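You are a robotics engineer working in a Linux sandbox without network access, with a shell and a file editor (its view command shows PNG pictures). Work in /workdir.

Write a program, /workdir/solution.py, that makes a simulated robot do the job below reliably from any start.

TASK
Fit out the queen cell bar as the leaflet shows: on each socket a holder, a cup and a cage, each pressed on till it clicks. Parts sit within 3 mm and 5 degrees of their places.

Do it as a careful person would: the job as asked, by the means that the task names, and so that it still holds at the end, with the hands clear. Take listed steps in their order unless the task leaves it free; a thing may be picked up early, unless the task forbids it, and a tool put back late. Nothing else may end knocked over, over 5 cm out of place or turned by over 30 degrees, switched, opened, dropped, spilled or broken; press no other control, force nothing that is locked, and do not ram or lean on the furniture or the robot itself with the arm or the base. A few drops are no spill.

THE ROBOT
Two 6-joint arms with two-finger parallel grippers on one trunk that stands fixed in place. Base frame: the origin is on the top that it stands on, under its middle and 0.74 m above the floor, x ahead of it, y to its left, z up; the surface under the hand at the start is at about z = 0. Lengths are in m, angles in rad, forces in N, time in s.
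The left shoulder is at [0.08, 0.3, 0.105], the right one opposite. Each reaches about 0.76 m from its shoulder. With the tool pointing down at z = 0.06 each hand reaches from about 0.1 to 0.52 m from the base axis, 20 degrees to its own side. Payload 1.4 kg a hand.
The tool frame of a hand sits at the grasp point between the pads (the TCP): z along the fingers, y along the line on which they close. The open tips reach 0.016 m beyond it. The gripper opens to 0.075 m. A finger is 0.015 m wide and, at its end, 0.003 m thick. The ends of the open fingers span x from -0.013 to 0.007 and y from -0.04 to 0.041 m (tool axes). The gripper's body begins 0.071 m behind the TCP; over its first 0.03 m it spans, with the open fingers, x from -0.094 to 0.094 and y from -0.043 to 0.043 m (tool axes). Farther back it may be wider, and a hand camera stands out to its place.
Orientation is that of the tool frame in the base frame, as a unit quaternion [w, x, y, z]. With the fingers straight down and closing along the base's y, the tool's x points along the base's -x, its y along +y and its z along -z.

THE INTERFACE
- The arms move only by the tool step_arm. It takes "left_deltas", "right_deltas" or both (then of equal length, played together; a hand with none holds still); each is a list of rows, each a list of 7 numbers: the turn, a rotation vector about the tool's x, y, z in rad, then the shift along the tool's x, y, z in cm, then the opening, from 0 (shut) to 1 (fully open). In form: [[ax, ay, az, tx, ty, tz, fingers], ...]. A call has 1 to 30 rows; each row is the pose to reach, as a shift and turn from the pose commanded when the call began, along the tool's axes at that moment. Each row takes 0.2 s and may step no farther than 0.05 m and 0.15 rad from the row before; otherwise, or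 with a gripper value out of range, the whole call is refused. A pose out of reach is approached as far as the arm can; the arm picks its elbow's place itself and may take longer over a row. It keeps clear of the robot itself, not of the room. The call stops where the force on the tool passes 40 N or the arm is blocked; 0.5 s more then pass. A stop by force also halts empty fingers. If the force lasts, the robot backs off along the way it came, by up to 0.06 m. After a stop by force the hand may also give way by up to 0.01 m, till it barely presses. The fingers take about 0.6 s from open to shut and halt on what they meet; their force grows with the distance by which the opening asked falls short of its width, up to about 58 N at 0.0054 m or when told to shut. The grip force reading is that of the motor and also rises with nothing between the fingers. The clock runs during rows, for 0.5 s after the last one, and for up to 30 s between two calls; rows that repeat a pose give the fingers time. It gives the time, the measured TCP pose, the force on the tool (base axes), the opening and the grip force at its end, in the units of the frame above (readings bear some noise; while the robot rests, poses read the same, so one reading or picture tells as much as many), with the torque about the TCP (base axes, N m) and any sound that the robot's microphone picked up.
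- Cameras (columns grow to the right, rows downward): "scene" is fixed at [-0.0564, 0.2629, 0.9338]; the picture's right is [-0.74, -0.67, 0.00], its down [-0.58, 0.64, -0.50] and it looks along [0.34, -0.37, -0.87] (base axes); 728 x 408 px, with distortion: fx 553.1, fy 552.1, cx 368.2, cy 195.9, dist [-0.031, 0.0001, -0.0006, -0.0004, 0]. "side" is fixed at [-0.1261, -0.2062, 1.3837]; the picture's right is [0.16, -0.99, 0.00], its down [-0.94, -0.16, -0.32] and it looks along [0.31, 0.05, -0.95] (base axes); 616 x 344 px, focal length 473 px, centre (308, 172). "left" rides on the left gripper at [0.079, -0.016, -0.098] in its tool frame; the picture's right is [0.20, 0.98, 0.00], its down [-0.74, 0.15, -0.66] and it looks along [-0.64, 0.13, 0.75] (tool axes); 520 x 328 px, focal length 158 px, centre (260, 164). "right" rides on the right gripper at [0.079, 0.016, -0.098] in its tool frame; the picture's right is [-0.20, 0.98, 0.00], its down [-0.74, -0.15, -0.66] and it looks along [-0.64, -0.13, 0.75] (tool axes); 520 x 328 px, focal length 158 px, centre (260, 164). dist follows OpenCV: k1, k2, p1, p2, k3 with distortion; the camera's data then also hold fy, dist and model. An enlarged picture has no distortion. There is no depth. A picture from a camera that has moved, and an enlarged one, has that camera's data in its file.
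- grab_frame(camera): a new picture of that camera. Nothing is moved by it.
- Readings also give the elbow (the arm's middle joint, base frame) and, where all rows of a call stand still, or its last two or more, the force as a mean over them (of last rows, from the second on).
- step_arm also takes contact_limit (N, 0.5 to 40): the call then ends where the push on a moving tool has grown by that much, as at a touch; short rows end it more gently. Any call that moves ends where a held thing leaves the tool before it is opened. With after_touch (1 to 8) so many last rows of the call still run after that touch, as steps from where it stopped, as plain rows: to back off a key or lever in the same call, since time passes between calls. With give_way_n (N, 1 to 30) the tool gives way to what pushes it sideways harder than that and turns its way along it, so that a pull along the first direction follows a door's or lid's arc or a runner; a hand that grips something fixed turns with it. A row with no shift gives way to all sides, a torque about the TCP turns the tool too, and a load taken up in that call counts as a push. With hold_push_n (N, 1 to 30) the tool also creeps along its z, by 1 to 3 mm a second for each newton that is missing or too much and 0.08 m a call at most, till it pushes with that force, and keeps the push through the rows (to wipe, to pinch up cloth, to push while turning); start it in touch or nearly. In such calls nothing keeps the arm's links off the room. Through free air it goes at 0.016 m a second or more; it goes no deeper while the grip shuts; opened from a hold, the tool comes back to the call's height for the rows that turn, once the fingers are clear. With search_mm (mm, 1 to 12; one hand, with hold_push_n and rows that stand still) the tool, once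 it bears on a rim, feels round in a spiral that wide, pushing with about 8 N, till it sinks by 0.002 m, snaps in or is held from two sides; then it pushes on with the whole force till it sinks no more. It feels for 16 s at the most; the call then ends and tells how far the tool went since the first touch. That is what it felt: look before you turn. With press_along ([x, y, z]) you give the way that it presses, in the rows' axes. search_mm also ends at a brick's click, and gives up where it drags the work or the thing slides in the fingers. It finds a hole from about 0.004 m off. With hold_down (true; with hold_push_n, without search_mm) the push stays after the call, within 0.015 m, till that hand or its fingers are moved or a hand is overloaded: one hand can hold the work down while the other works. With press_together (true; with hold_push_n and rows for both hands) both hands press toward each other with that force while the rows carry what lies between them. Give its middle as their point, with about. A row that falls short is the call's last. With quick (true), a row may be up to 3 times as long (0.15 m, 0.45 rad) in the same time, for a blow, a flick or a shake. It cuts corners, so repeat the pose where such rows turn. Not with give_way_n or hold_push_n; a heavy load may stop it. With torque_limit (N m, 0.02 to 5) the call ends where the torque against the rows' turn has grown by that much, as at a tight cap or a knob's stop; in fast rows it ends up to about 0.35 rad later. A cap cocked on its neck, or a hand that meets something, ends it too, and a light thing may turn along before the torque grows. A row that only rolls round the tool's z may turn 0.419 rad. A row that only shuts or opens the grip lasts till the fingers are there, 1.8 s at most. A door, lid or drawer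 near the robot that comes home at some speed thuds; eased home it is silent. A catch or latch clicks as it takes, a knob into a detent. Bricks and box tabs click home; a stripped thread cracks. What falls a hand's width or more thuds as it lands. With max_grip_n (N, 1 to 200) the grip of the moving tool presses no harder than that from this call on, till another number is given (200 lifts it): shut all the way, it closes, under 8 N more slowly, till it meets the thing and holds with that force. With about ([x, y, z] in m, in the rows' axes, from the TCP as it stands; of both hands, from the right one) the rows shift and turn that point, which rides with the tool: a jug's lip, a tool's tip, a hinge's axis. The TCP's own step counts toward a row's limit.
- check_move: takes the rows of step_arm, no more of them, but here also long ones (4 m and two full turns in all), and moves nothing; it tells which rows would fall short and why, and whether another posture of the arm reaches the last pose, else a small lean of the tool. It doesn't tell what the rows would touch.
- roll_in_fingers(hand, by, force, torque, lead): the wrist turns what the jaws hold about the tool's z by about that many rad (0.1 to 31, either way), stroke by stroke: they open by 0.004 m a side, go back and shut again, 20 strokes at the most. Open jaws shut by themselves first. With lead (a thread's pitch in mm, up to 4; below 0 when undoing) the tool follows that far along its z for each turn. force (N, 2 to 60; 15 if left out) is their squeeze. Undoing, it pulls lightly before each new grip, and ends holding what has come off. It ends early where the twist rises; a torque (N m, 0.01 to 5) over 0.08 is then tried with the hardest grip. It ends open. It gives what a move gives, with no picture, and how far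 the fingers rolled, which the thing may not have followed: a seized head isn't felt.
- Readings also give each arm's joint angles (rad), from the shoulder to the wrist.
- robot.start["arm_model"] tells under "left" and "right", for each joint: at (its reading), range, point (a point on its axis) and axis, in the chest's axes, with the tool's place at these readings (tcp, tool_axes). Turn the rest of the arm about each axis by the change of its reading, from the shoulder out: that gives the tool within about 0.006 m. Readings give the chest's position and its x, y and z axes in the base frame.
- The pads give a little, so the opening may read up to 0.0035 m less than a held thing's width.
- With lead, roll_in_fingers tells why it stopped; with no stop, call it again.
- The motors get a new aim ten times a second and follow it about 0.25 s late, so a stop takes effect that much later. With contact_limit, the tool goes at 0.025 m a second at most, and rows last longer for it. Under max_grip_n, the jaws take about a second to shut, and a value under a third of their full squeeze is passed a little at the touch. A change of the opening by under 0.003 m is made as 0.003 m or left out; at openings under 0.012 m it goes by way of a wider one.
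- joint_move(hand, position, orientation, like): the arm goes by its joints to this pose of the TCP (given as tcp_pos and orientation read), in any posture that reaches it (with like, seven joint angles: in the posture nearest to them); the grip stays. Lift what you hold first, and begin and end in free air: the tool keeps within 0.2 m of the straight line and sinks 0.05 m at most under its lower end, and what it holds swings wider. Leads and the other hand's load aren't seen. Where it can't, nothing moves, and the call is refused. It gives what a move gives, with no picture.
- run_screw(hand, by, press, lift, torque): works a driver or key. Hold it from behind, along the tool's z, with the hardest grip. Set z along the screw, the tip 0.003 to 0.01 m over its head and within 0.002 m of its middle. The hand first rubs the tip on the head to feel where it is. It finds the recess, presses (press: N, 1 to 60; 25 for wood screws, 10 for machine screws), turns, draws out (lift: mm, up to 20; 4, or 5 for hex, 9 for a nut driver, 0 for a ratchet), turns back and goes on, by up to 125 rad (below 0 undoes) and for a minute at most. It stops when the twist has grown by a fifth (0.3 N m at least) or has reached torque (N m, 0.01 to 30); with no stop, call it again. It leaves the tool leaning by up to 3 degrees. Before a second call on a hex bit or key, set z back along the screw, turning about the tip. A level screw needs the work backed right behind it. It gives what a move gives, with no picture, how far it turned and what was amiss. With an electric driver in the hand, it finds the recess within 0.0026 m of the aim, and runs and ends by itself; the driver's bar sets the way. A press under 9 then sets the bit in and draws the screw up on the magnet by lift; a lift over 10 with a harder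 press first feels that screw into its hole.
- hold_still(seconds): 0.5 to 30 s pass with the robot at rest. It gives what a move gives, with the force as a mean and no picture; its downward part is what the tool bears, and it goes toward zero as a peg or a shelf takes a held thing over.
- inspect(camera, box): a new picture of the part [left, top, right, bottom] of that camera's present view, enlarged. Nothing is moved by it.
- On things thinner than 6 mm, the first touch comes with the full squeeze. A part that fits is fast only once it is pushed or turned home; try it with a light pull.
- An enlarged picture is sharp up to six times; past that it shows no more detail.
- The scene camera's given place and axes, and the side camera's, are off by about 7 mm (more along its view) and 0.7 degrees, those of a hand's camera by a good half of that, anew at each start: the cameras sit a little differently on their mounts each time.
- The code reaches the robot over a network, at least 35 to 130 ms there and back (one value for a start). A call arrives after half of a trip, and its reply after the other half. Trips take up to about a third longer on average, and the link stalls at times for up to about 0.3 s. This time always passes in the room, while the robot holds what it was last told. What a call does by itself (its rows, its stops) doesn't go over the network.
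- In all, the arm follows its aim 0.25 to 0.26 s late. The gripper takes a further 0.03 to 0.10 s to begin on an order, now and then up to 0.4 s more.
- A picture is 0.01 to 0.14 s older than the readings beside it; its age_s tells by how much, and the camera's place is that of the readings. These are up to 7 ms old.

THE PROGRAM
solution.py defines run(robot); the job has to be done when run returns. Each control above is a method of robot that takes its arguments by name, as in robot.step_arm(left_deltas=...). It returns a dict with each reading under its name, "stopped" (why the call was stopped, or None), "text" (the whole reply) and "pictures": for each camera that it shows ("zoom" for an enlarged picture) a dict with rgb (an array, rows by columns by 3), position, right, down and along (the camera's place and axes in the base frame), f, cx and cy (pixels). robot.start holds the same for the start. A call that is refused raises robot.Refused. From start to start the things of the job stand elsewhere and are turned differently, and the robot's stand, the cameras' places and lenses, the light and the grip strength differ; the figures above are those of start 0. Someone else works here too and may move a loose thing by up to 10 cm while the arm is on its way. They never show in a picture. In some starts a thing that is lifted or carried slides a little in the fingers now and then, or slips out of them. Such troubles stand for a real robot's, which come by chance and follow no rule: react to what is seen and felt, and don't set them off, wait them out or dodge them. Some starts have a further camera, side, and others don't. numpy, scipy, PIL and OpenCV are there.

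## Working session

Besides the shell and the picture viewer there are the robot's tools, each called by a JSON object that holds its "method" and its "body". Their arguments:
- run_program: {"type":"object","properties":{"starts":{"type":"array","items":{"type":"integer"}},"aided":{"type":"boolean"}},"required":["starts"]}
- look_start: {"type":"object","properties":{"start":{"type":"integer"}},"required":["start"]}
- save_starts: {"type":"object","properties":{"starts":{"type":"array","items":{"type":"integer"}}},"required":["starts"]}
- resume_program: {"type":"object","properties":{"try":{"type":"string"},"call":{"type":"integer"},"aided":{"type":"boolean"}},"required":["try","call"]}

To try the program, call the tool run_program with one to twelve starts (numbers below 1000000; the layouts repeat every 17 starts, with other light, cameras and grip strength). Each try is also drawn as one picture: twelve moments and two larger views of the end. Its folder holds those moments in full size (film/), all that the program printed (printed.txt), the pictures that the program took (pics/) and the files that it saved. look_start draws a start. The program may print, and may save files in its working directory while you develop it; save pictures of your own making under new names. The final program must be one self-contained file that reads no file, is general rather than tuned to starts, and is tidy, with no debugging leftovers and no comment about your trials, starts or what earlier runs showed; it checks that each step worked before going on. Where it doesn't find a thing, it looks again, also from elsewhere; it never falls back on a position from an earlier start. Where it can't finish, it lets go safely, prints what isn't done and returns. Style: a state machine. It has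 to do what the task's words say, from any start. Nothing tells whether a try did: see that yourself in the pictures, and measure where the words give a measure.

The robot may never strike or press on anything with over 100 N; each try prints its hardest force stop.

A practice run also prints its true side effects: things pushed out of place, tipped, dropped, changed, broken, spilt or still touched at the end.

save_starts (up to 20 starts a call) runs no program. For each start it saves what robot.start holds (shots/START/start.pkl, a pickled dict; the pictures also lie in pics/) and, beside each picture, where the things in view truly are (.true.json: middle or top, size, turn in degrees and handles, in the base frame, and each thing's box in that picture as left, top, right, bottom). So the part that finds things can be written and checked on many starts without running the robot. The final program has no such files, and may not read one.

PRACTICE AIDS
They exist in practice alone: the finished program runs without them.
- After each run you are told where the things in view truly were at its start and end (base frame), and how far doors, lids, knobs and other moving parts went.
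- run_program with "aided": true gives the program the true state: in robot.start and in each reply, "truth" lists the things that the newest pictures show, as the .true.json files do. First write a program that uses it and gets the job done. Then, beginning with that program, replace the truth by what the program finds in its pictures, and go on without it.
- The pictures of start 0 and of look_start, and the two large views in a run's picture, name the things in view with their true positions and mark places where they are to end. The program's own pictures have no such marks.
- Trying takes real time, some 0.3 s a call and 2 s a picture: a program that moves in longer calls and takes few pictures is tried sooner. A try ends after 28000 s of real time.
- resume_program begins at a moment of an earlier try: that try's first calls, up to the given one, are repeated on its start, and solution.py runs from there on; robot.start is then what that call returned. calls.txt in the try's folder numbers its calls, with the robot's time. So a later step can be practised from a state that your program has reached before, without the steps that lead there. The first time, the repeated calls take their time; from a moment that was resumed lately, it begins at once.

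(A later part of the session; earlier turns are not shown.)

View /workdir/v/a.png

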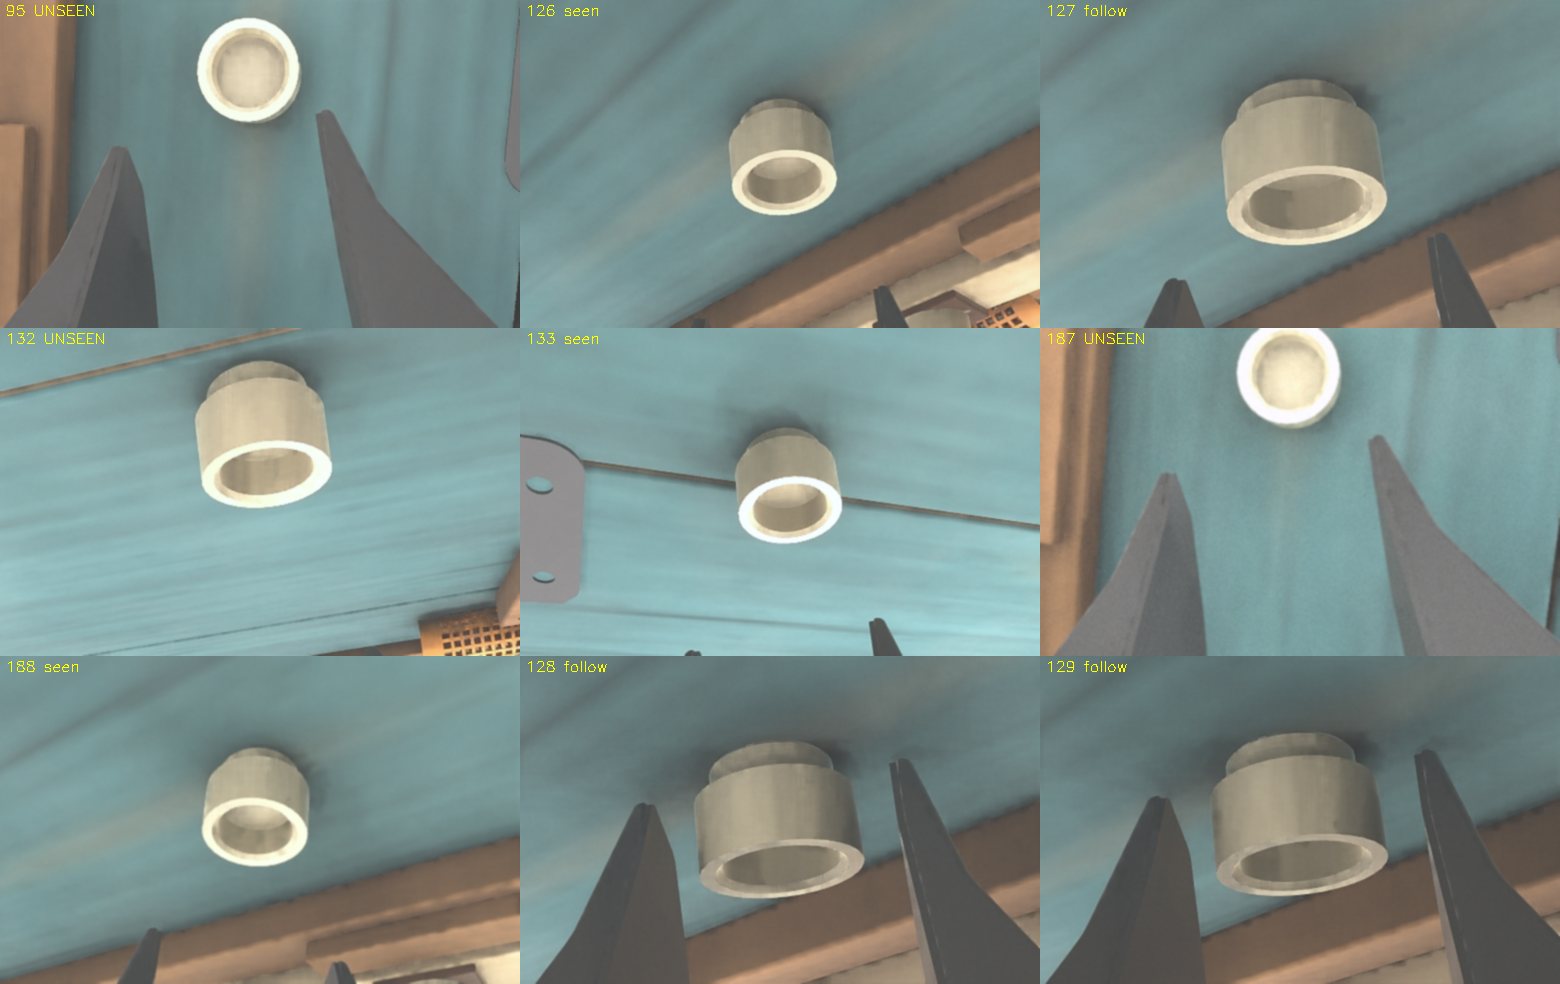

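```bash
cd /workdir; wc -l src/*.py dev/*.py build.py; cat build.py; cat src/a_geometry.py src/b_vision.py
```

```text
   214 src/a_geometry.py
   384 src/b_vision.py
   199 src/c_calib.py
   185 src/d_arm.py
   209 src/e_finding.py
   158 src/f_room.py
   224 src/g_planner.py
   408 src/h_job.py
    14 dev/an1.py
    32 dev/an2.py
    26 dev/an3.py
    22 dev/an4.py
    49 dev/common.py
    38 dev/episodes.py
    42 dev/fing.py
    43 dev/geo.py
    58 dev/geo2.py
    40 dev/geo3.py
    39 dev/kin.py
    10 dev/mkroom.py
   163 dev/old_geometry.py
    24 dev/pics.py
    10 dev/t1.py
    20 dev/t10.py
     8 dev/t2.py
     5 dev/t20.py
    19 dev/t21.py
    14 dev/t22.py
    15 dev/t23.py
    31 dev/t24.py
    32 dev/t25.py
    12 dev/t26.py
    19 dev/t27.py
     8 dev/t28.py
    21 dev/t3.py
    14 dev/t4.py
     9 dev/t5.py
    16 dev/t6.py
    13 dev/t7.py
    21 dev/t8.py
    13 dev/t9.py
   104 dev/trace.py
    11 build.py
  2996 total
import glob,sys,re
src=''.join(open(f).read() for f in sorted(glob.glob('/workdir/src/*.py')))
args=sys.argv[1:]
if '--final' in args:
    src=''.join(l for l in src.splitlines(True) if not l.rstrip().endswith('# DEV'))
else:
    src+=open('/workdir/dev/trace.py').read()
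    for a in args:
        src+=('\nRESUME=%r\n'%a) if a.endswith('.pkl') else open(a).read()
open('/workdir/solution.py','w').write(src)
compile(src,'solution.py','exec')
import copy
from collections import Counter
from functools import cached_property

import cv2
import numpy as np
from scipy import ndimage
from scipy.spatial.transform import Rotation

UP = np.array([0.0, 0.0, 1.0])
TOOL_DOWN = np.diag([-1.0, 1.0, -1.0])
RANDOM = np.random.default_rng(1)


# ---------------------------------------------------------------- geometry

def unit(v):
    v = np.asarray(v, float)
    return v / (np.linalg.norm(v, axis=-1, keepdims=True) + 1e-12)


def skew(v):
    return np.array([[0, -v[2], v[1]], [v[2], 0, -v[0]], [-v[1], v[0], 0]], float)


def rot(v):
    """Rotation matrix of a rotation vector."""
    return cv2.Rodrigues(np.asarray(v, float))[0]


def rotvec(R):
    return Rotation.from_matrix(R).as_rotvec()


def heading(angle):
    return np.stack([np.cos(angle), np.sin(angle), 0.0 * angle], -1)


def wrapped(angle):
    return (angle + np.pi) % (2 * np.pi) - np.pi


def angle_between(a, b):
    return float(np.arccos(np.clip(np.dot(unit(a), unit(b)), -1, 1)))


def turn_onto(a, b):
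    """The shortest rotation that takes direction a to direction b."""
    return rot(unit(np.cross(a, b)) * angle_between(a, b))


def frame_of(axis):
    """Axes (columns) with z along axis, and x as nearly upward as it can be."""
    x = UP if abs(axis[2]) < 0.95 else np.array([1.0, 0.0, 0.0])
    x = unit(x - axis * (x @ axis))
    return np.column_stack([x, np.cross(axis, x), axis])


def spun(angle, axis):
    """Rotations by an array of angles about axis 0 (x), 1 (y) or 2 (z)."""
    angle = np.asarray(angle, float)
    R = np.zeros(angle.shape + (3, 3))
    i, j = (axis + 1) % 3, (axis + 2) % 3
    R[..., axis, axis] = 1
    R[..., i, i] = R[..., j, j] = np.cos(angle)
    R[..., j, i] = np.sin(angle)
    R[..., i, j] = -R[..., j, i]
    return R


def applied(R, v):
    return (R @ np.asarray(v)[..., None])[..., 0]


def tool_axes(bearing, tilt):
    """A downward tool whose camera lies toward bearing; a positive tilt lowers the camera."""
    return spun(np.asarray(bearing) - np.pi, 2) @ spun(-np.asarray(tilt), 1) @ TOOL_DOWN


class Chain:
    """One arm's kinematics, and the model of where it truly is at given readings.

    The arm turns about the vertical, pitches at shoulder, elbow and wrist, then leans and rolls
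    the tool. Its links are complex numbers (outward + i * upward) in the plane of the arm.
    Joint angles and poses may come as stacks.
    """

    JOINTS = [0, 1, 3, 4, 5, 6]
    GIVE = np.radians([0.0, 0.06, 0.1, 0.35, 0.45, 0.0])     # rad per N m of gravity load
    PLAY = np.radians([0.09, 0.04, 0.04, 0.08, 0.08, 0.06])  # half the backlash
    # Errors: joint offsets, shift of the base, turn of the camera about the fingertips, give.
    SPREAD = np.r_[0.015, 0.03, 0.04, 0.04, 0.04, 0.04, [0.012] * 3, [0.007] * 3,
                   1e-6, 0.0007, 0.001, 0.003, 0.003, 1e-6]

    def __init__(self, model, chest, picture):
        at, axes = np.array(model["at"])[self.JOINTS], np.array(model["axis"])[self.JOINTS]
        points, tcp = np.array(model["point"])[self.JOINTS] + chest, np.array(model["tcp"]) + chest
        self.low, self.high = np.array(model["range"])[self.JOINTS].T
        self.low[2] = 0.45                   # the elbow stays bent
        self.base = points[0] * [1, 1, 0]
        self.sign = np.sign(axes[0, 2])      # the left arm is the right one's mirror image
        wrist = points[5] + axes[5] * (axes[5] @ (points[4] - points[5]))
        corners = np.vstack([points[1:4], wrist]) - self.base
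        corners = corners @ heading(self.sign * at[0]) + 1j * corners[:, 2]
        self.shoulder, self.links = corners[0], np.diff(corners) * np.exp(1j * np.cumsum(at[1:4]))
        self.offset = np.zeros(3)
        tool = self.frames(at)[1]
        self.offset = tool.T @ (tcp - wrist)
        self.errors = np.zeros(len(self.SPREAD))
        place, camera = camera_of(picture)
        self.given_mount = (tool.T @ (place - tcp), tool.T @ camera)
        self.mount_shift = np.zeros(3)

    def frames(self, q):
        """TCP, tool axes, and the place and axis of each joint."""
        pitches = np.cumsum(q[..., 1:4], -1)
        corners = self.shoulder + np.cumsum(self.links * np.exp(-1j * pitches), -1)
        corners = np.concatenate([0 * corners[..., :1], 0 * corners[..., :1] + self.shoulder,
                                  corners, corners[..., 2:]], -1)
        places = self.base + heading(self.sign * q[..., :1]) * corners.real[..., None] + UP * corners.imag[..., None]
        pitched = spun(self.sign * q[..., 0], 2) @ spun(pitches[..., 2] - np.pi, 1)
        R = pitched @ spun(self.sign * (np.pi / 2 - q[..., 4]), 0) @ spun(-self.sign * q[..., 5], 2) @ TOOL_DOWN
        across = pitched[..., 1]
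        axes = np.stack([0 * across + self.sign * UP, across, across, across,
                         -self.sign * pitched[..., 0], self.sign * R[..., 2]], -2)
        return places[..., 5, :] + R @ self.offset, R, places, axes

    def solve(self, p, R):
        """Joint angles that give a pose; NaN where it is too far."""
        wrist = p - R @ self.offset - self.base
        turn = np.arctan2(wrist[..., 1], wrist[..., 0])
        M = spun(-turn, 2) @ R @ TOOL_DOWN
        pitch = np.arctan2(M[..., 0, 2], M[..., 2, 2]) + np.pi
        upper, fore, hand = self.links
        span = (np.hypot(wrist[..., 0], wrist[..., 1]) + 1j * wrist[..., 2]
                - self.shoulder - hand * np.exp(-1j * pitch))
        cosine = (np.abs(span) ** 2 - abs(upper) ** 2 - abs(fore) ** 2) / (2 * abs(upper * fore))
        elbow = np.arccos(np.where(np.abs(cosine) <= 1, cosine, np.nan)) + np.angle(fore / upper)
        shoulder = np.angle((upper + fore * np.exp(-1j * elbow)) * np.conj(span))
        return np.stack([self.sign * turn, shoulder, elbow, wrapped(pitch - shoulder - elbow),
                         np.pi / 2 + self.sign * np.arcsin(np.clip(M[..., 1, 2], -1, 1)),
                         -self.sign * np.arctan2(M[..., 1, 0], M[..., 1, 1])], -1)

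    def slack(self, q):
        """How far the nearest joint is from its stop; -1 for a pose out of reach."""
        return np.nan_to_num(np.minimum(q - self.low, self.high - q).min(-1), nan=-1.0)

    def jacobian(self, q, point):
        """Motion and turn of a point of the room, carried by the tool, for each joint."""
        _, _, places, axes = self.frames(q + self.bias(q))
        return np.vstack([np.cross(axes, point - self.errors[6:9] - places).T, axes.T])

    def gravity_load(self, q):
        _, R, P, axes = self.frames(q)
        masses = [(1, 1.4, (P[..., 1, :] + P[..., 2, :]) / 2), (2, 1.0, (P[..., 2, :] + P[..., 3, :]) / 2),
                  (3, 0.8, P[..., 4, :]), (5, 0.7, P[..., 5, :] + 0.075 * R[..., 2])]
        load = np.zeros(q.shape)
        for last, mass, centre in masses:
            arm = centre[..., None, :] - P
            load -= 9.8 * mass * (np.arange(6) <= last) * (axes[..., 0] * arm[..., 1] - axes[..., 1] * arm[..., 0])
        return load

    def bias(self, q, lag=0.0):
        """True joint angles less the readings; lag is the way each joint last moved."""
        return self.errors[:6] + (self.GIVE + self.errors[12:]) * self.gravity_load(q) - self.PLAY * lag

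    def true_frames(self, q, lag=0.0):
        p, R, places, axes = self.frames(q + self.bias(q, lag))
        return p + self.errors[6:9], R, places + self.errors[6:9], axes

    def pose(self, q, lag=0.0):
        return self.true_frames(q, lag)[:2]

    def readings_for(self, p, R):
        """The readings at which the tool truly has this pose."""
        true = self.solve(p - self.errors[6:9], R)
        return true - self.bias(true - self.errors[:6])

    def mount(self):
        """The camera's place and axes in the tool frame."""
        turn = rot(self.errors[9:12])
        return TIP + turn @ (self.given_mount[0] + self.mount_shift - TIP), turn @ self.given_mount[1]

    def readings_of(self, picture, near):
        """The joint readings behind a picture's camera data, which has more digits."""
        place, axes = camera_of(picture)
        R = axes @ self.given_mount[1].T
        q = self.solve(place - R @ self.given_mount[0], R)
        return q if np.abs(q - near).max() < 0.02 else near


def camera_of(picture):
    axes = np.column_stack([picture["right"], picture["down"], picture["along"]])
    return np.array(picture["position"], float), Rotation.from_matrix(axes).as_matrix()


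# The gripper, in the tool frame. The pads meet in the plane y = 0.
TIP = np.array([0.007, 0.0, 0.016])


def finger_back(z):
    return np.interp(z, [-0.064, -0.053, -0.026, 0.0165], [-0.097, -0.07, -0.046, -0.005])


def finger_thickness(z):
    return np.interp(z, [-0.064, -0.036, -0.0103, 0.015], [0.025, 0.018, 0.00765, 0.00326])


def in_fingers(points, gap, margin):
    """Which points (tool frame) lie in the fingers or in the body behind them."""
    x, y, z = points[..., 0], np.abs(points[..., 1]), points[..., 2]
    finger = ((z < 0.0165 + margin) & (x > finger_back(z) - 1.4 * margin) & (y > gap / 2 - margin)
              & (y < gap / 2 + finger_thickness(z) + margin))
    return (x < 0.007 + margin) & (z > -0.2) & (finger | ((z < -0.06) & (y < 0.05)))


# ---------------------------------------------------------------- pictures

class View:
    """A white-balanced picture of a hand camera, with the state of the arm that took it."""

    def __init__(self, picture, white, chain, q, lag, gap):
        self.pixels, self.white = picture["rgb"], white
        self.f, self.centre = float(picture["f"]), np.array([picture["cx"], picture["cy"]]) - 0.5
        self.size = np.array(self.pixels.shape[1::-1])
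        self.chain, self.q, self.lag, self.gap = chain, q, lag, gap
        self.layers = {}
        self.update()

    def update(self):
        self.tcp, self.tool = self.chain.pose(self.q, self.lag)
        place, axes = self.chain.mount()
        self.place, self.axes = self.tcp + self.tool @ place, self.tool @ axes

    def around(self, point, margin=0.055):
        """The part of this view that lies within margin (m) of a point."""
        uv, depth = self.project(point)
        pad = 1.3 * margin * self.f / depth
        low = np.clip(uv - pad, 0, self.size - 8).astype(int)
        high = np.clip(uv + pad, low + 8, self.size).astype(int)
        part = copy.copy(self)
        part.pixels, part.layers = self.pixels[low[1]:high[1], low[0]:high[0]], {}
        part.centre, part.size = self.centre - low, high - low
        return part

    def project(self, points):
        local = (points - self.place) @ self.axes
        depth = np.maximum(local[..., 2], 1e-4)
        return local[..., :2] / depth[..., None] * self.f + self.centre, depth

    def rays(self, uv):
        xy = (np.asarray(uv, float) - self.centre) / self.f
        return np.concatenate([xy, np.ones_like(xy[..., :1])], -1) @ self.axes.T

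    def on_plane(self, uv, z):
        ray = self.rays(uv)
        return self.place + ray * ((z - self.place[2]) / np.minimum(ray[..., 2:], -1e-6))

    def inside(self, uv, margin=2):
        return np.all((uv > margin) & (uv < self.size - 1 - margin), axis=-1)

    def hidden_by_hand(self, points, margin=0.0007):
        """Which points the gripper covers, or has just beside them in the picture."""
        eye, local = self.tool.T @ (self.place - self.tcp), (points - self.tcp) @ self.tool
        rays = unit(local - eye)
        reach = (np.arange(0.007 + margin - 1e-5, -0.05, -0.0015) - eye[0]) / np.minimum(rays[:, :1], -1e-3)
        return in_fingers(eye + rays[:, None] * reach[..., None], self.gap, margin).any(1)

    def layer(self, name):
        if name not in self.layers:
            if name == "rgb":
                image = cv2.GaussianBlur(self.pixels.astype(np.float32), (0, 0), 0.8) / self.white
            else:
                image = LAYERS[name](self.layer("rgb"))
            self.layers[name] = image.astype(np.float32)
        return self.layers[name]

    def sample(self, image, uv, outside=0):
        uv = uv.astype(np.float32)
        flat = uv.reshape(len(uv), -1, 2)
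        values = cv2.remap(image, flat[..., 0], flat[..., 1], cv2.INTER_LINEAR, borderValue=outside)
        return values.reshape(uv.shape[:-1] + image.shape[2:])


def chroma(rgb):
    """Log red/green and log blue/green: what colour is left once the light is taken out."""
    logs = np.log(rgb + 1.0)
    return logs[..., 0] - logs[..., 1], logs[..., 2] - logs[..., 1]


def ramp(value, zero, one):
    return np.clip((value - zero) / (one - zero), 0, 1)


def is_table(rgb):
    return ramp(chroma(rgb)[0], -0.05, -0.11)


def is_cup(rgb):
    u, v = chroma(rgb)
    return ramp(u, 0.19, 0.29) * ramp(u + 0.9 * v, 0.07, 0.13)


def is_cage(rgb):
    u, v = chroma(rgb)
    return ramp(v, -0.28, -0.38) * ramp(u, -0.06, -0.02)


def is_cream(rgb):
    u, v = chroma(rgb)
    return (ramp(u, -0.07, -0.02) * ramp(u, 0.17, 0.12) * ramp(v, -0.38, -0.3)
            * np.maximum(ramp(v, -0.03, -0.07) * ramp(rgb[..., 1], 95, 125), ramp(rgb[..., 1], 225, 245)))


def is_wood(rgb):
    u, v = chroma(rgb)
    return ramp(u, 0.08, 0.14) * ramp(v, -0.36, -0.3) * ramp(rgb[..., 1], 200, 170) * (1 - is_cup(rgb))


def not_grey(rgb):
    u, v = chroma(rgb)
    return 80 * ramp(np.hypot(u, v), 0.03, 0.2) + 0.7 * np.clip(rgb[..., 1], 60, 190)


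LAYERS = {
    "table": is_table, "cup": is_cup, "cage": is_cage, "holder": is_cream, "wood": is_wood,
    "red": lambda rgb: 1.5 * (rgb[..., 0] - rgb[..., 1]),
    "orange": lambda rgb: rgb[..., 0] - rgb[..., 2],
    "bright": lambda rgb: 0.6 * rgb[..., 0] + 0.4 * rgb[..., 1],
    "dark grey": lambda rgb: -not_grey(rgb),
}


# ---------------------------------------------------------------- shapes
# A shape's edges(eye) gives, in its own frame, points on the edges that are seen from eye,
# the direction of the edge at each, and the way across it in which the shape's layer falls.

class Round:
    """A thing that is round about its axis, which points upward when it is fitted (mm).

    seat is the height of its middle over the table when it is fitted.
    """

    def __init__(self, name, layer, contrast, profile, bore, seat):
        self.name, self.layer, self.contrast = name, layer, contrast
        self.profile = np.array(profile) / 1000      # (height over the middle, radius)
        self.bore, self.seat = bore / 1000, seat / 1000
        self.length, self.radius = np.ptp(self.profile[:, 0]), self.profile[:, 1].max()

    def lowest(self, axis):
        """How far the part reaches below its middle."""
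        rise = np.abs(axis[..., 2])
        return rise * self.length / 2 + np.sqrt(np.maximum(1 - rise ** 2, 0)) * self.radius

    def in_outline(self, local, eye):
        """Which lines of sight through these points (own frame) meet the part."""
        ray = local - eye
        flat = np.maximum((ray[:, :2] ** 2).sum(1), 1e-12)
        rise = np.where(np.abs(ray[:, 2]) < 1e-9, 1e-9, ray[:, 2])
        nearest = -(ray[:, :2] @ eye[:2]) / flat
        hit = np.zeros(len(local), bool)
        for (h0, r0), (h1, r1) in zip(self.profile, self.profile[1:]):
            ends = (h0 - eye[2]) / rise, (h1 - eye[2]) / rise
            for t in (np.clip(nearest, np.minimum(*ends), np.maximum(*ends)), *ends):
                p = eye + ray * t[:, None]
                hit |= np.hypot(p[:, 0], p[:, 1]) < np.interp(p[:, 2], [h0, h1], [r0, r1])
        return hit

    def edges(self, eye):
        ring = heading(np.arange(0, 2 * np.pi, np.pi / 28))
        around = np.cross(UP, ring)
        rows = []
        for height, radius in self.profile:
            rim = ring * radius + UP * height
            across = unit(np.cross(around, rim - eye))
            rows += [np.hstack([rim, around, across]), np.hstack([rim, around, -across])]
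        bearing, distance = np.arctan2(eye[1], eye[0]), np.hypot(eye[0], eye[1])
        for (h0, r0), (h1, r1) in zip(self.profile, self.profile[1:]):
            if r0 == r1 and distance > r0:
                heights = np.linspace(h0 + 0.0008, h1 - 0.0008, int(np.sqrt((h1 - h0) * 12000)))
                for sign in (1, -1):
                    out = heading(bearing + sign * np.arccos(r0 / distance))
                    rows.append([np.r_[out * r0 + UP * h, UP, out] for h in heights])
        rows = np.vstack(rows)
        rows = rows[~self.in_outline(rows[:, :3] + rows[:, 6:] * 0.00008, eye)
                    & self.in_outline(rows[:, :3] - rows[:, 6:] * 0.0003, eye)]
        if self is HOLDER and eye[2] > 0.5 * distance:
            height, radius = self.profile[-1]
            outer = np.hstack([ring * radius + UP * height, around, ring])
            rows = np.vstack([rows, np.hstack([ring * self.bore + UP * height, around, -ring]),
                              outer[self.in_outline(outer[:, :3] + ring * 0.0006, eye)]])
        return rows


class Kind(Round):
    """A kind of part, and how it is handled (mm, degrees, N).

    tips: height of the fingertips over the table when it stands, and when it lies.
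    offsets: how far from its middle a lying one may be taken.
    least_tilt, most_lean: limits of the tool's tilt, and of its own lean, when it is stood up.
    entry: how far over its seat it meets what it goes onto.
    """

    def __init__(self, *shape, tips, offsets, least_tilt, most_lean, entry, squeeze):
        super().__init__(*shape)
        self.tips, self.offsets, self.entry = np.array(tips) / 1000, np.array(offsets) / 1000, entry / 1000
        self.least_tilt, self.most_lean, self.squeeze = np.radians(least_tilt), np.radians(most_lean), squeeze


STUD = Round("stud", "bright", 25, [(-3.75, 8.15), (2.9, 8.15), (3.75, 7.4)], 0.0, 30.25)
HOLDER = Kind("holder", "bright", 25, [(-8, 11.8), (2.8, 11.8), (2.801, 9.2), (8, 9.2)], 6.1, 35.0,
              tips=(2.2, 3.0), offsets=(2,), least_tilt=-38, most_lean=15, entry=7.0, squeeze=45)
CUP = Kind("cup", "red", 40, [(-7.2, 4.85), (-6.2, 5.9), (7.2, 5.9)], 4.5, 45.0,
           tips=(7.5, 0.7), offsets=(3.5,), least_tilt=-38, most_lean=15, entry=5.2, squeeze=25)
CAGE = Kind("cage", "orange", 50, [(-33, 11.45), (31.5, 11.45), (33, 9.5)], 9.7, 70.8,
            tips=(48.0, 4.5), offsets=(8, 22, -22), least_tilt=-52, most_lean=5, entry=5.2, squeeze=35)
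KINDS = (HOLDER, CUP, CAGE)


class Bar:
    """The pale wood that shows between the dark socket plates.

    Its frame has x along the bar and its origin on the wood under the given socket.
    """

    name, layer, contrast = "bar", "bright", 55
    PITCH, HALF_LENGTH, HALF_WIDTH, PLATE = 0.056, 0.168, 0.0118, 0.015
    TOP, PLATE_HEIGHT = 0.024, 0.0024
    CRADLE = np.array([0.2, 0.03])       # half its length and width
    SOCKETS = (np.arange(5) - 2) * PITCH

    def __init__(self, socket=2):
        self.origin = self.SOCKETS[socket]

    def edges(self, eye):
        rows, width = [], np.linspace(-0.01, 0.01, 12)
        for sign in (-1, 1):
            for x in self.SOCKETS + sign * self.PLATE - self.origin:
                z = self.PLATE_HEIGHT if (x - eye[0]) * sign > 0 else 0.0
                rows += [(x, y, z, 0, 1, 0, -sign, 0, 0) for y in width]
            for gap in (np.arange(6) - 2.5) * self.PITCH - self.origin:
                rows += [(gap + x, sign * self.HALF_WIDTH, 0, 1, 0, 0, 0, sign, 0) for x in width]
            rows += [(sign * self.HALF_LENGTH - self.origin, y, 0, 0, 1, 0, sign, 0, 0) for y in width]
        return np.array(rows, float)


class Fingers:
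    """The outer outline of the fingers at one opening (tool frame)."""

    name, layer, contrast = "fingers", "dark grey", 40

    def __init__(self, gap):
        self.gap = gap

    def edges(self, eye):
        rows = []
        for sign in (-1, 1):
            for z in np.arange(0.014, -0.028, -0.0015):
                flare = 0.17 if z > -0.0103 else 0.4
                rows.append((0.0065, sign * (self.gap / 2 + finger_thickness(z)), z, 0, sign * flare, -1, 0, sign, 0))
            rows += [(0.0065, sign * (self.gap / 2 + y), 0.0162, 0, 1, 0, 0, 0, 1)
                     for y in np.linspace(0.0008, 0.002, 8)]
        return np.array(rows, float)


# ---------------------------------------------------------------- fitting a shape to its edges

def visible_edges(view, shape, centre, axes, blockers=()):
    """Edge points that show in a view: in the room, in the picture, and their normals there."""
    rows = shape.edges(axes.T @ (view.place - centre))
    points, along, across = centre + rows[:, :3] @ axes.T, rows[:, 3:6] @ axes.T, rows[:, 6:] @ axes.T
    uv, depth = view.project(points)
    keep = view.inside(uv) & (depth > 0.02)
    if keep.any() and not isinstance(shape, Fingers):
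        keep[keep] = ~view.hidden_by_hand(points[keep])
    for part in blockers:
        frame, sight = frame_of(part.axis), points - view.place
        near = np.linalg.norm(np.cross(unit(sight), part.centre - view.place), axis=1) < part.kind.length + 0.005
        for shift in (-0.0008, 0.0008) if (keep & near).any() else ():
            keep &= ~part.kind.in_outline((points + across * shift - part.centre) @ frame,
                                          (view.place - part.centre) @ frame)
    points, along, across, uv = points[keep], along[keep], across[keep], uv[keep]
    normals = unit(view.project(points + along * 1e-4)[0] - uv)[:, ::-1] * [1, -1]
    normals *= np.sign(((view.project(points + across * 1e-4)[0] - uv) * normals).sum(1))[:, None]
    return points, uv, normals


def edge_image(view, shape, scale):
    """The layer that a shape's edges show in; a cage's mesh is filled in."""
    if shape is not CAGE:
        return view.layer(shape.layer)
    size = 2 * int(0.0019 * scale + 0.5) + 1
    key = ("filled", size)
    if key not in view.layers:
        disc = cv2.getStructuringElement(cv2.MORPH_ELLIPSE, (size, size))
        view.layers[key] = cv2.morphologyEx(view.layer(shape.layer), cv2.MORPH_CLOSE, disc)
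    return view.layers[key]


def best_match(view, shape, poses, reach, blockers=(), frame=np.eye(3)):
    """Try each pose at every shift within reach (m, along the axes of frame).

    Gives (score, centre, axes) of the one with the most contrast across its edges.
    """
    reach = np.broadcast_to(reach, 3)
    scale = view.f / view.project(poses[0][0])[1]
    step = max(0.0005, 1.2 / scale, reach.max() / 10)
    counts = np.rint(reach / step).astype(int)
    grid = np.mgrid[tuple(slice(-n, n + 1) for n in counts)].reshape(3, -1).T
    shifts = grid * step @ frame.T
    seen = np.ascontiguousarray((shifts @ view.axes).T, np.float32)
    cost = 0.05 * ((grid / np.maximum(counts, 1)) ** 2).sum(1)
    image = cv2.GaussianBlur(edge_image(view, shape, scale), (0, 0), 0.3 * step * scale) / shape.contrast
    best = (-1.0, *poses[0])
    for centre, axes in poses:
        points, _, normals = visible_edges(view, shape, centre, axes, blockers)
        if len(points) < 12:
            continue
        few = np.linspace(0, len(points) - 1, min(len(points), 90)).astype(int)
        x, y, z = ((points[few] - view.place) @ view.axes).T.astype(np.float32)[..., None] + seen[:, None]
        zoom = view.f / np.maximum(z, 0.01)
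        u, v = x * zoom + float(view.centre[0]), y * zoom + float(view.centre[1])
        du, dv = (normals[few] * max(scale * step, 1.5)).T.astype(np.float32)[..., None]
        inner, outer = (cv2.remap(image, u + k * du, v + k * dv, cv2.INTER_LINEAR, borderValue=np.nan) for k in (-1, 1))
        scores = np.nansum(np.tanh(inner - outer), 0) / (len(few) + 7) - cost
        k = scores.argmax()
        if scores[k] > best[0]:
            best = (float(scores[k]), centre + shifts[k], axes)
    return best


def edge_offsets(view, image, uv, normals, reach):
    """How far along each normal the image falls most steeply, and by how much it falls there."""
    steps = np.arange(-np.ceil(reach) - 4, np.ceil(reach) + 4.1, 0.5)
    lines = uv[:, None] + normals[:, None] * steps[None, :, None]
    sideways = normals[:, None, ::-1] * [1, -1]
    profiles = sum(view.sample(image, np.clip(lines + sideways * k, 0, view.size - 1)) for k in (-1, 0, 1)) / 3
    fall = -ndimage.gaussian_filter1d(profiles, 1.6, axis=1, order=1, mode="nearest") * 8
    peaks = (fall[:, 1:-1] >= fall[:, :-2]) & (fall[:, 1:-1] > fall[:, 2:]) & (np.abs(steps[1:-1]) <= reach)
    merit = np.where(peaks, np.sqrt(np.maximum(fall[:, 1:-1], 0)) * np.exp(-(steps[1:-1] / reach) ** 2), 0)
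    k, i = merit.argmax(1) + 1, np.arange(len(uv))
    a, b, c = fall[i, k - 1], fall[i, k], fall[i, k + 1]
    fraction = np.clip(0.5 * (a - c) / np.minimum(a - 2 * b + c, -1e-6), -1, 1)
    return steps[k] + 0.5 * fraction, np.where(merit.max(1) > 0, b, 0)


def belief(shift, turn, frame=np.eye(3)):
    """Information matrix of a pose from its spreads along and about a frame's axes."""
    info = np.zeros((6, 6))
    info[:3, :3] = frame @ np.diag(np.broadcast_to(shift, 3) ** -2.0) @ frame.T
    info[3:, 3:] = frame @ np.diag(np.broadcast_to(turn, 3) ** -2.0) @ frame.T
    return info


class Fit:
    """A pose refined on the edges in one or more views.

    support is the share of the visible edge points that lie on an edge in the picture.
    """

    def __init__(self, views, shape, centre, axes, info, blockers=(), expected=None, reach=0.0015):
        expected = centre if expected is None else expected
        self.views, self.shape, self.centre, self.axes = views, shape, centre, axes
        self.support, self.count, self.info = 0.0, 0, info
        for span in (reach, 0.7 * reach, 0.0008, 0.0006, 0.0005):
            terms = [term for term in (self.measure(view, span, blockers) for view in views) if term]
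            if not terms:
                self.support = 0.0
                return
            J, miss, weight, tolerance = (np.concatenate(column) for column in zip(*terms))
            moved = np.r_[self.centre - expected, rotvec(self.axes @ axes.T)]
            step = np.zeros(6)
            for loose in (3.0, 1.5, 1.0, 1.0):
                w = weight / (1 + ((miss - J @ step) / (loose * tolerance)) ** 2) ** 2
                self.info = info + (J.T * w) @ J
                step = np.linalg.solve(self.info, (J.T * w) @ miss - info @ moved)
            self.centre, self.axes = self.centre + step[:3], rot(step[3:]) @ self.axes
        self.count = len(miss)
        self.support = float(np.mean((weight > 0) & (np.abs(miss - J @ step) < tolerance)))

    @property
    def axis(self):
        return self.axes[:, 2]

    def measure(self, view, span, blockers):
        points, uv, normals = visible_edges(view, self.shape, self.centre, self.axes, blockers)
        if len(points) < 10:
            return None
        depth = view.project(points)[1]
        scale = view.f / np.median(depth)
        image = edge_image(view, self.shape, scale)
        miss, fall = edge_offsets(view, image, uv, normals, max(2.0, span * scale))
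        slant = (normals * (uv - view.centre)).sum(1) / view.f
        by_shift = np.column_stack([normals, -slant]) @ view.axes.T * (view.f / depth)[:, None]
        J = np.hstack([by_shift, np.cross(points - self.centre, by_shift)])
        noise = np.hypot(0.4, 0.00008 * scale)
        weight = (fall > 7) * ramp(fall, 0, 25) * min(1.0, 30 / len(points)) / noise ** 2
        return J, miss, weight, np.full(len(miss), 2.2 * noise)
```

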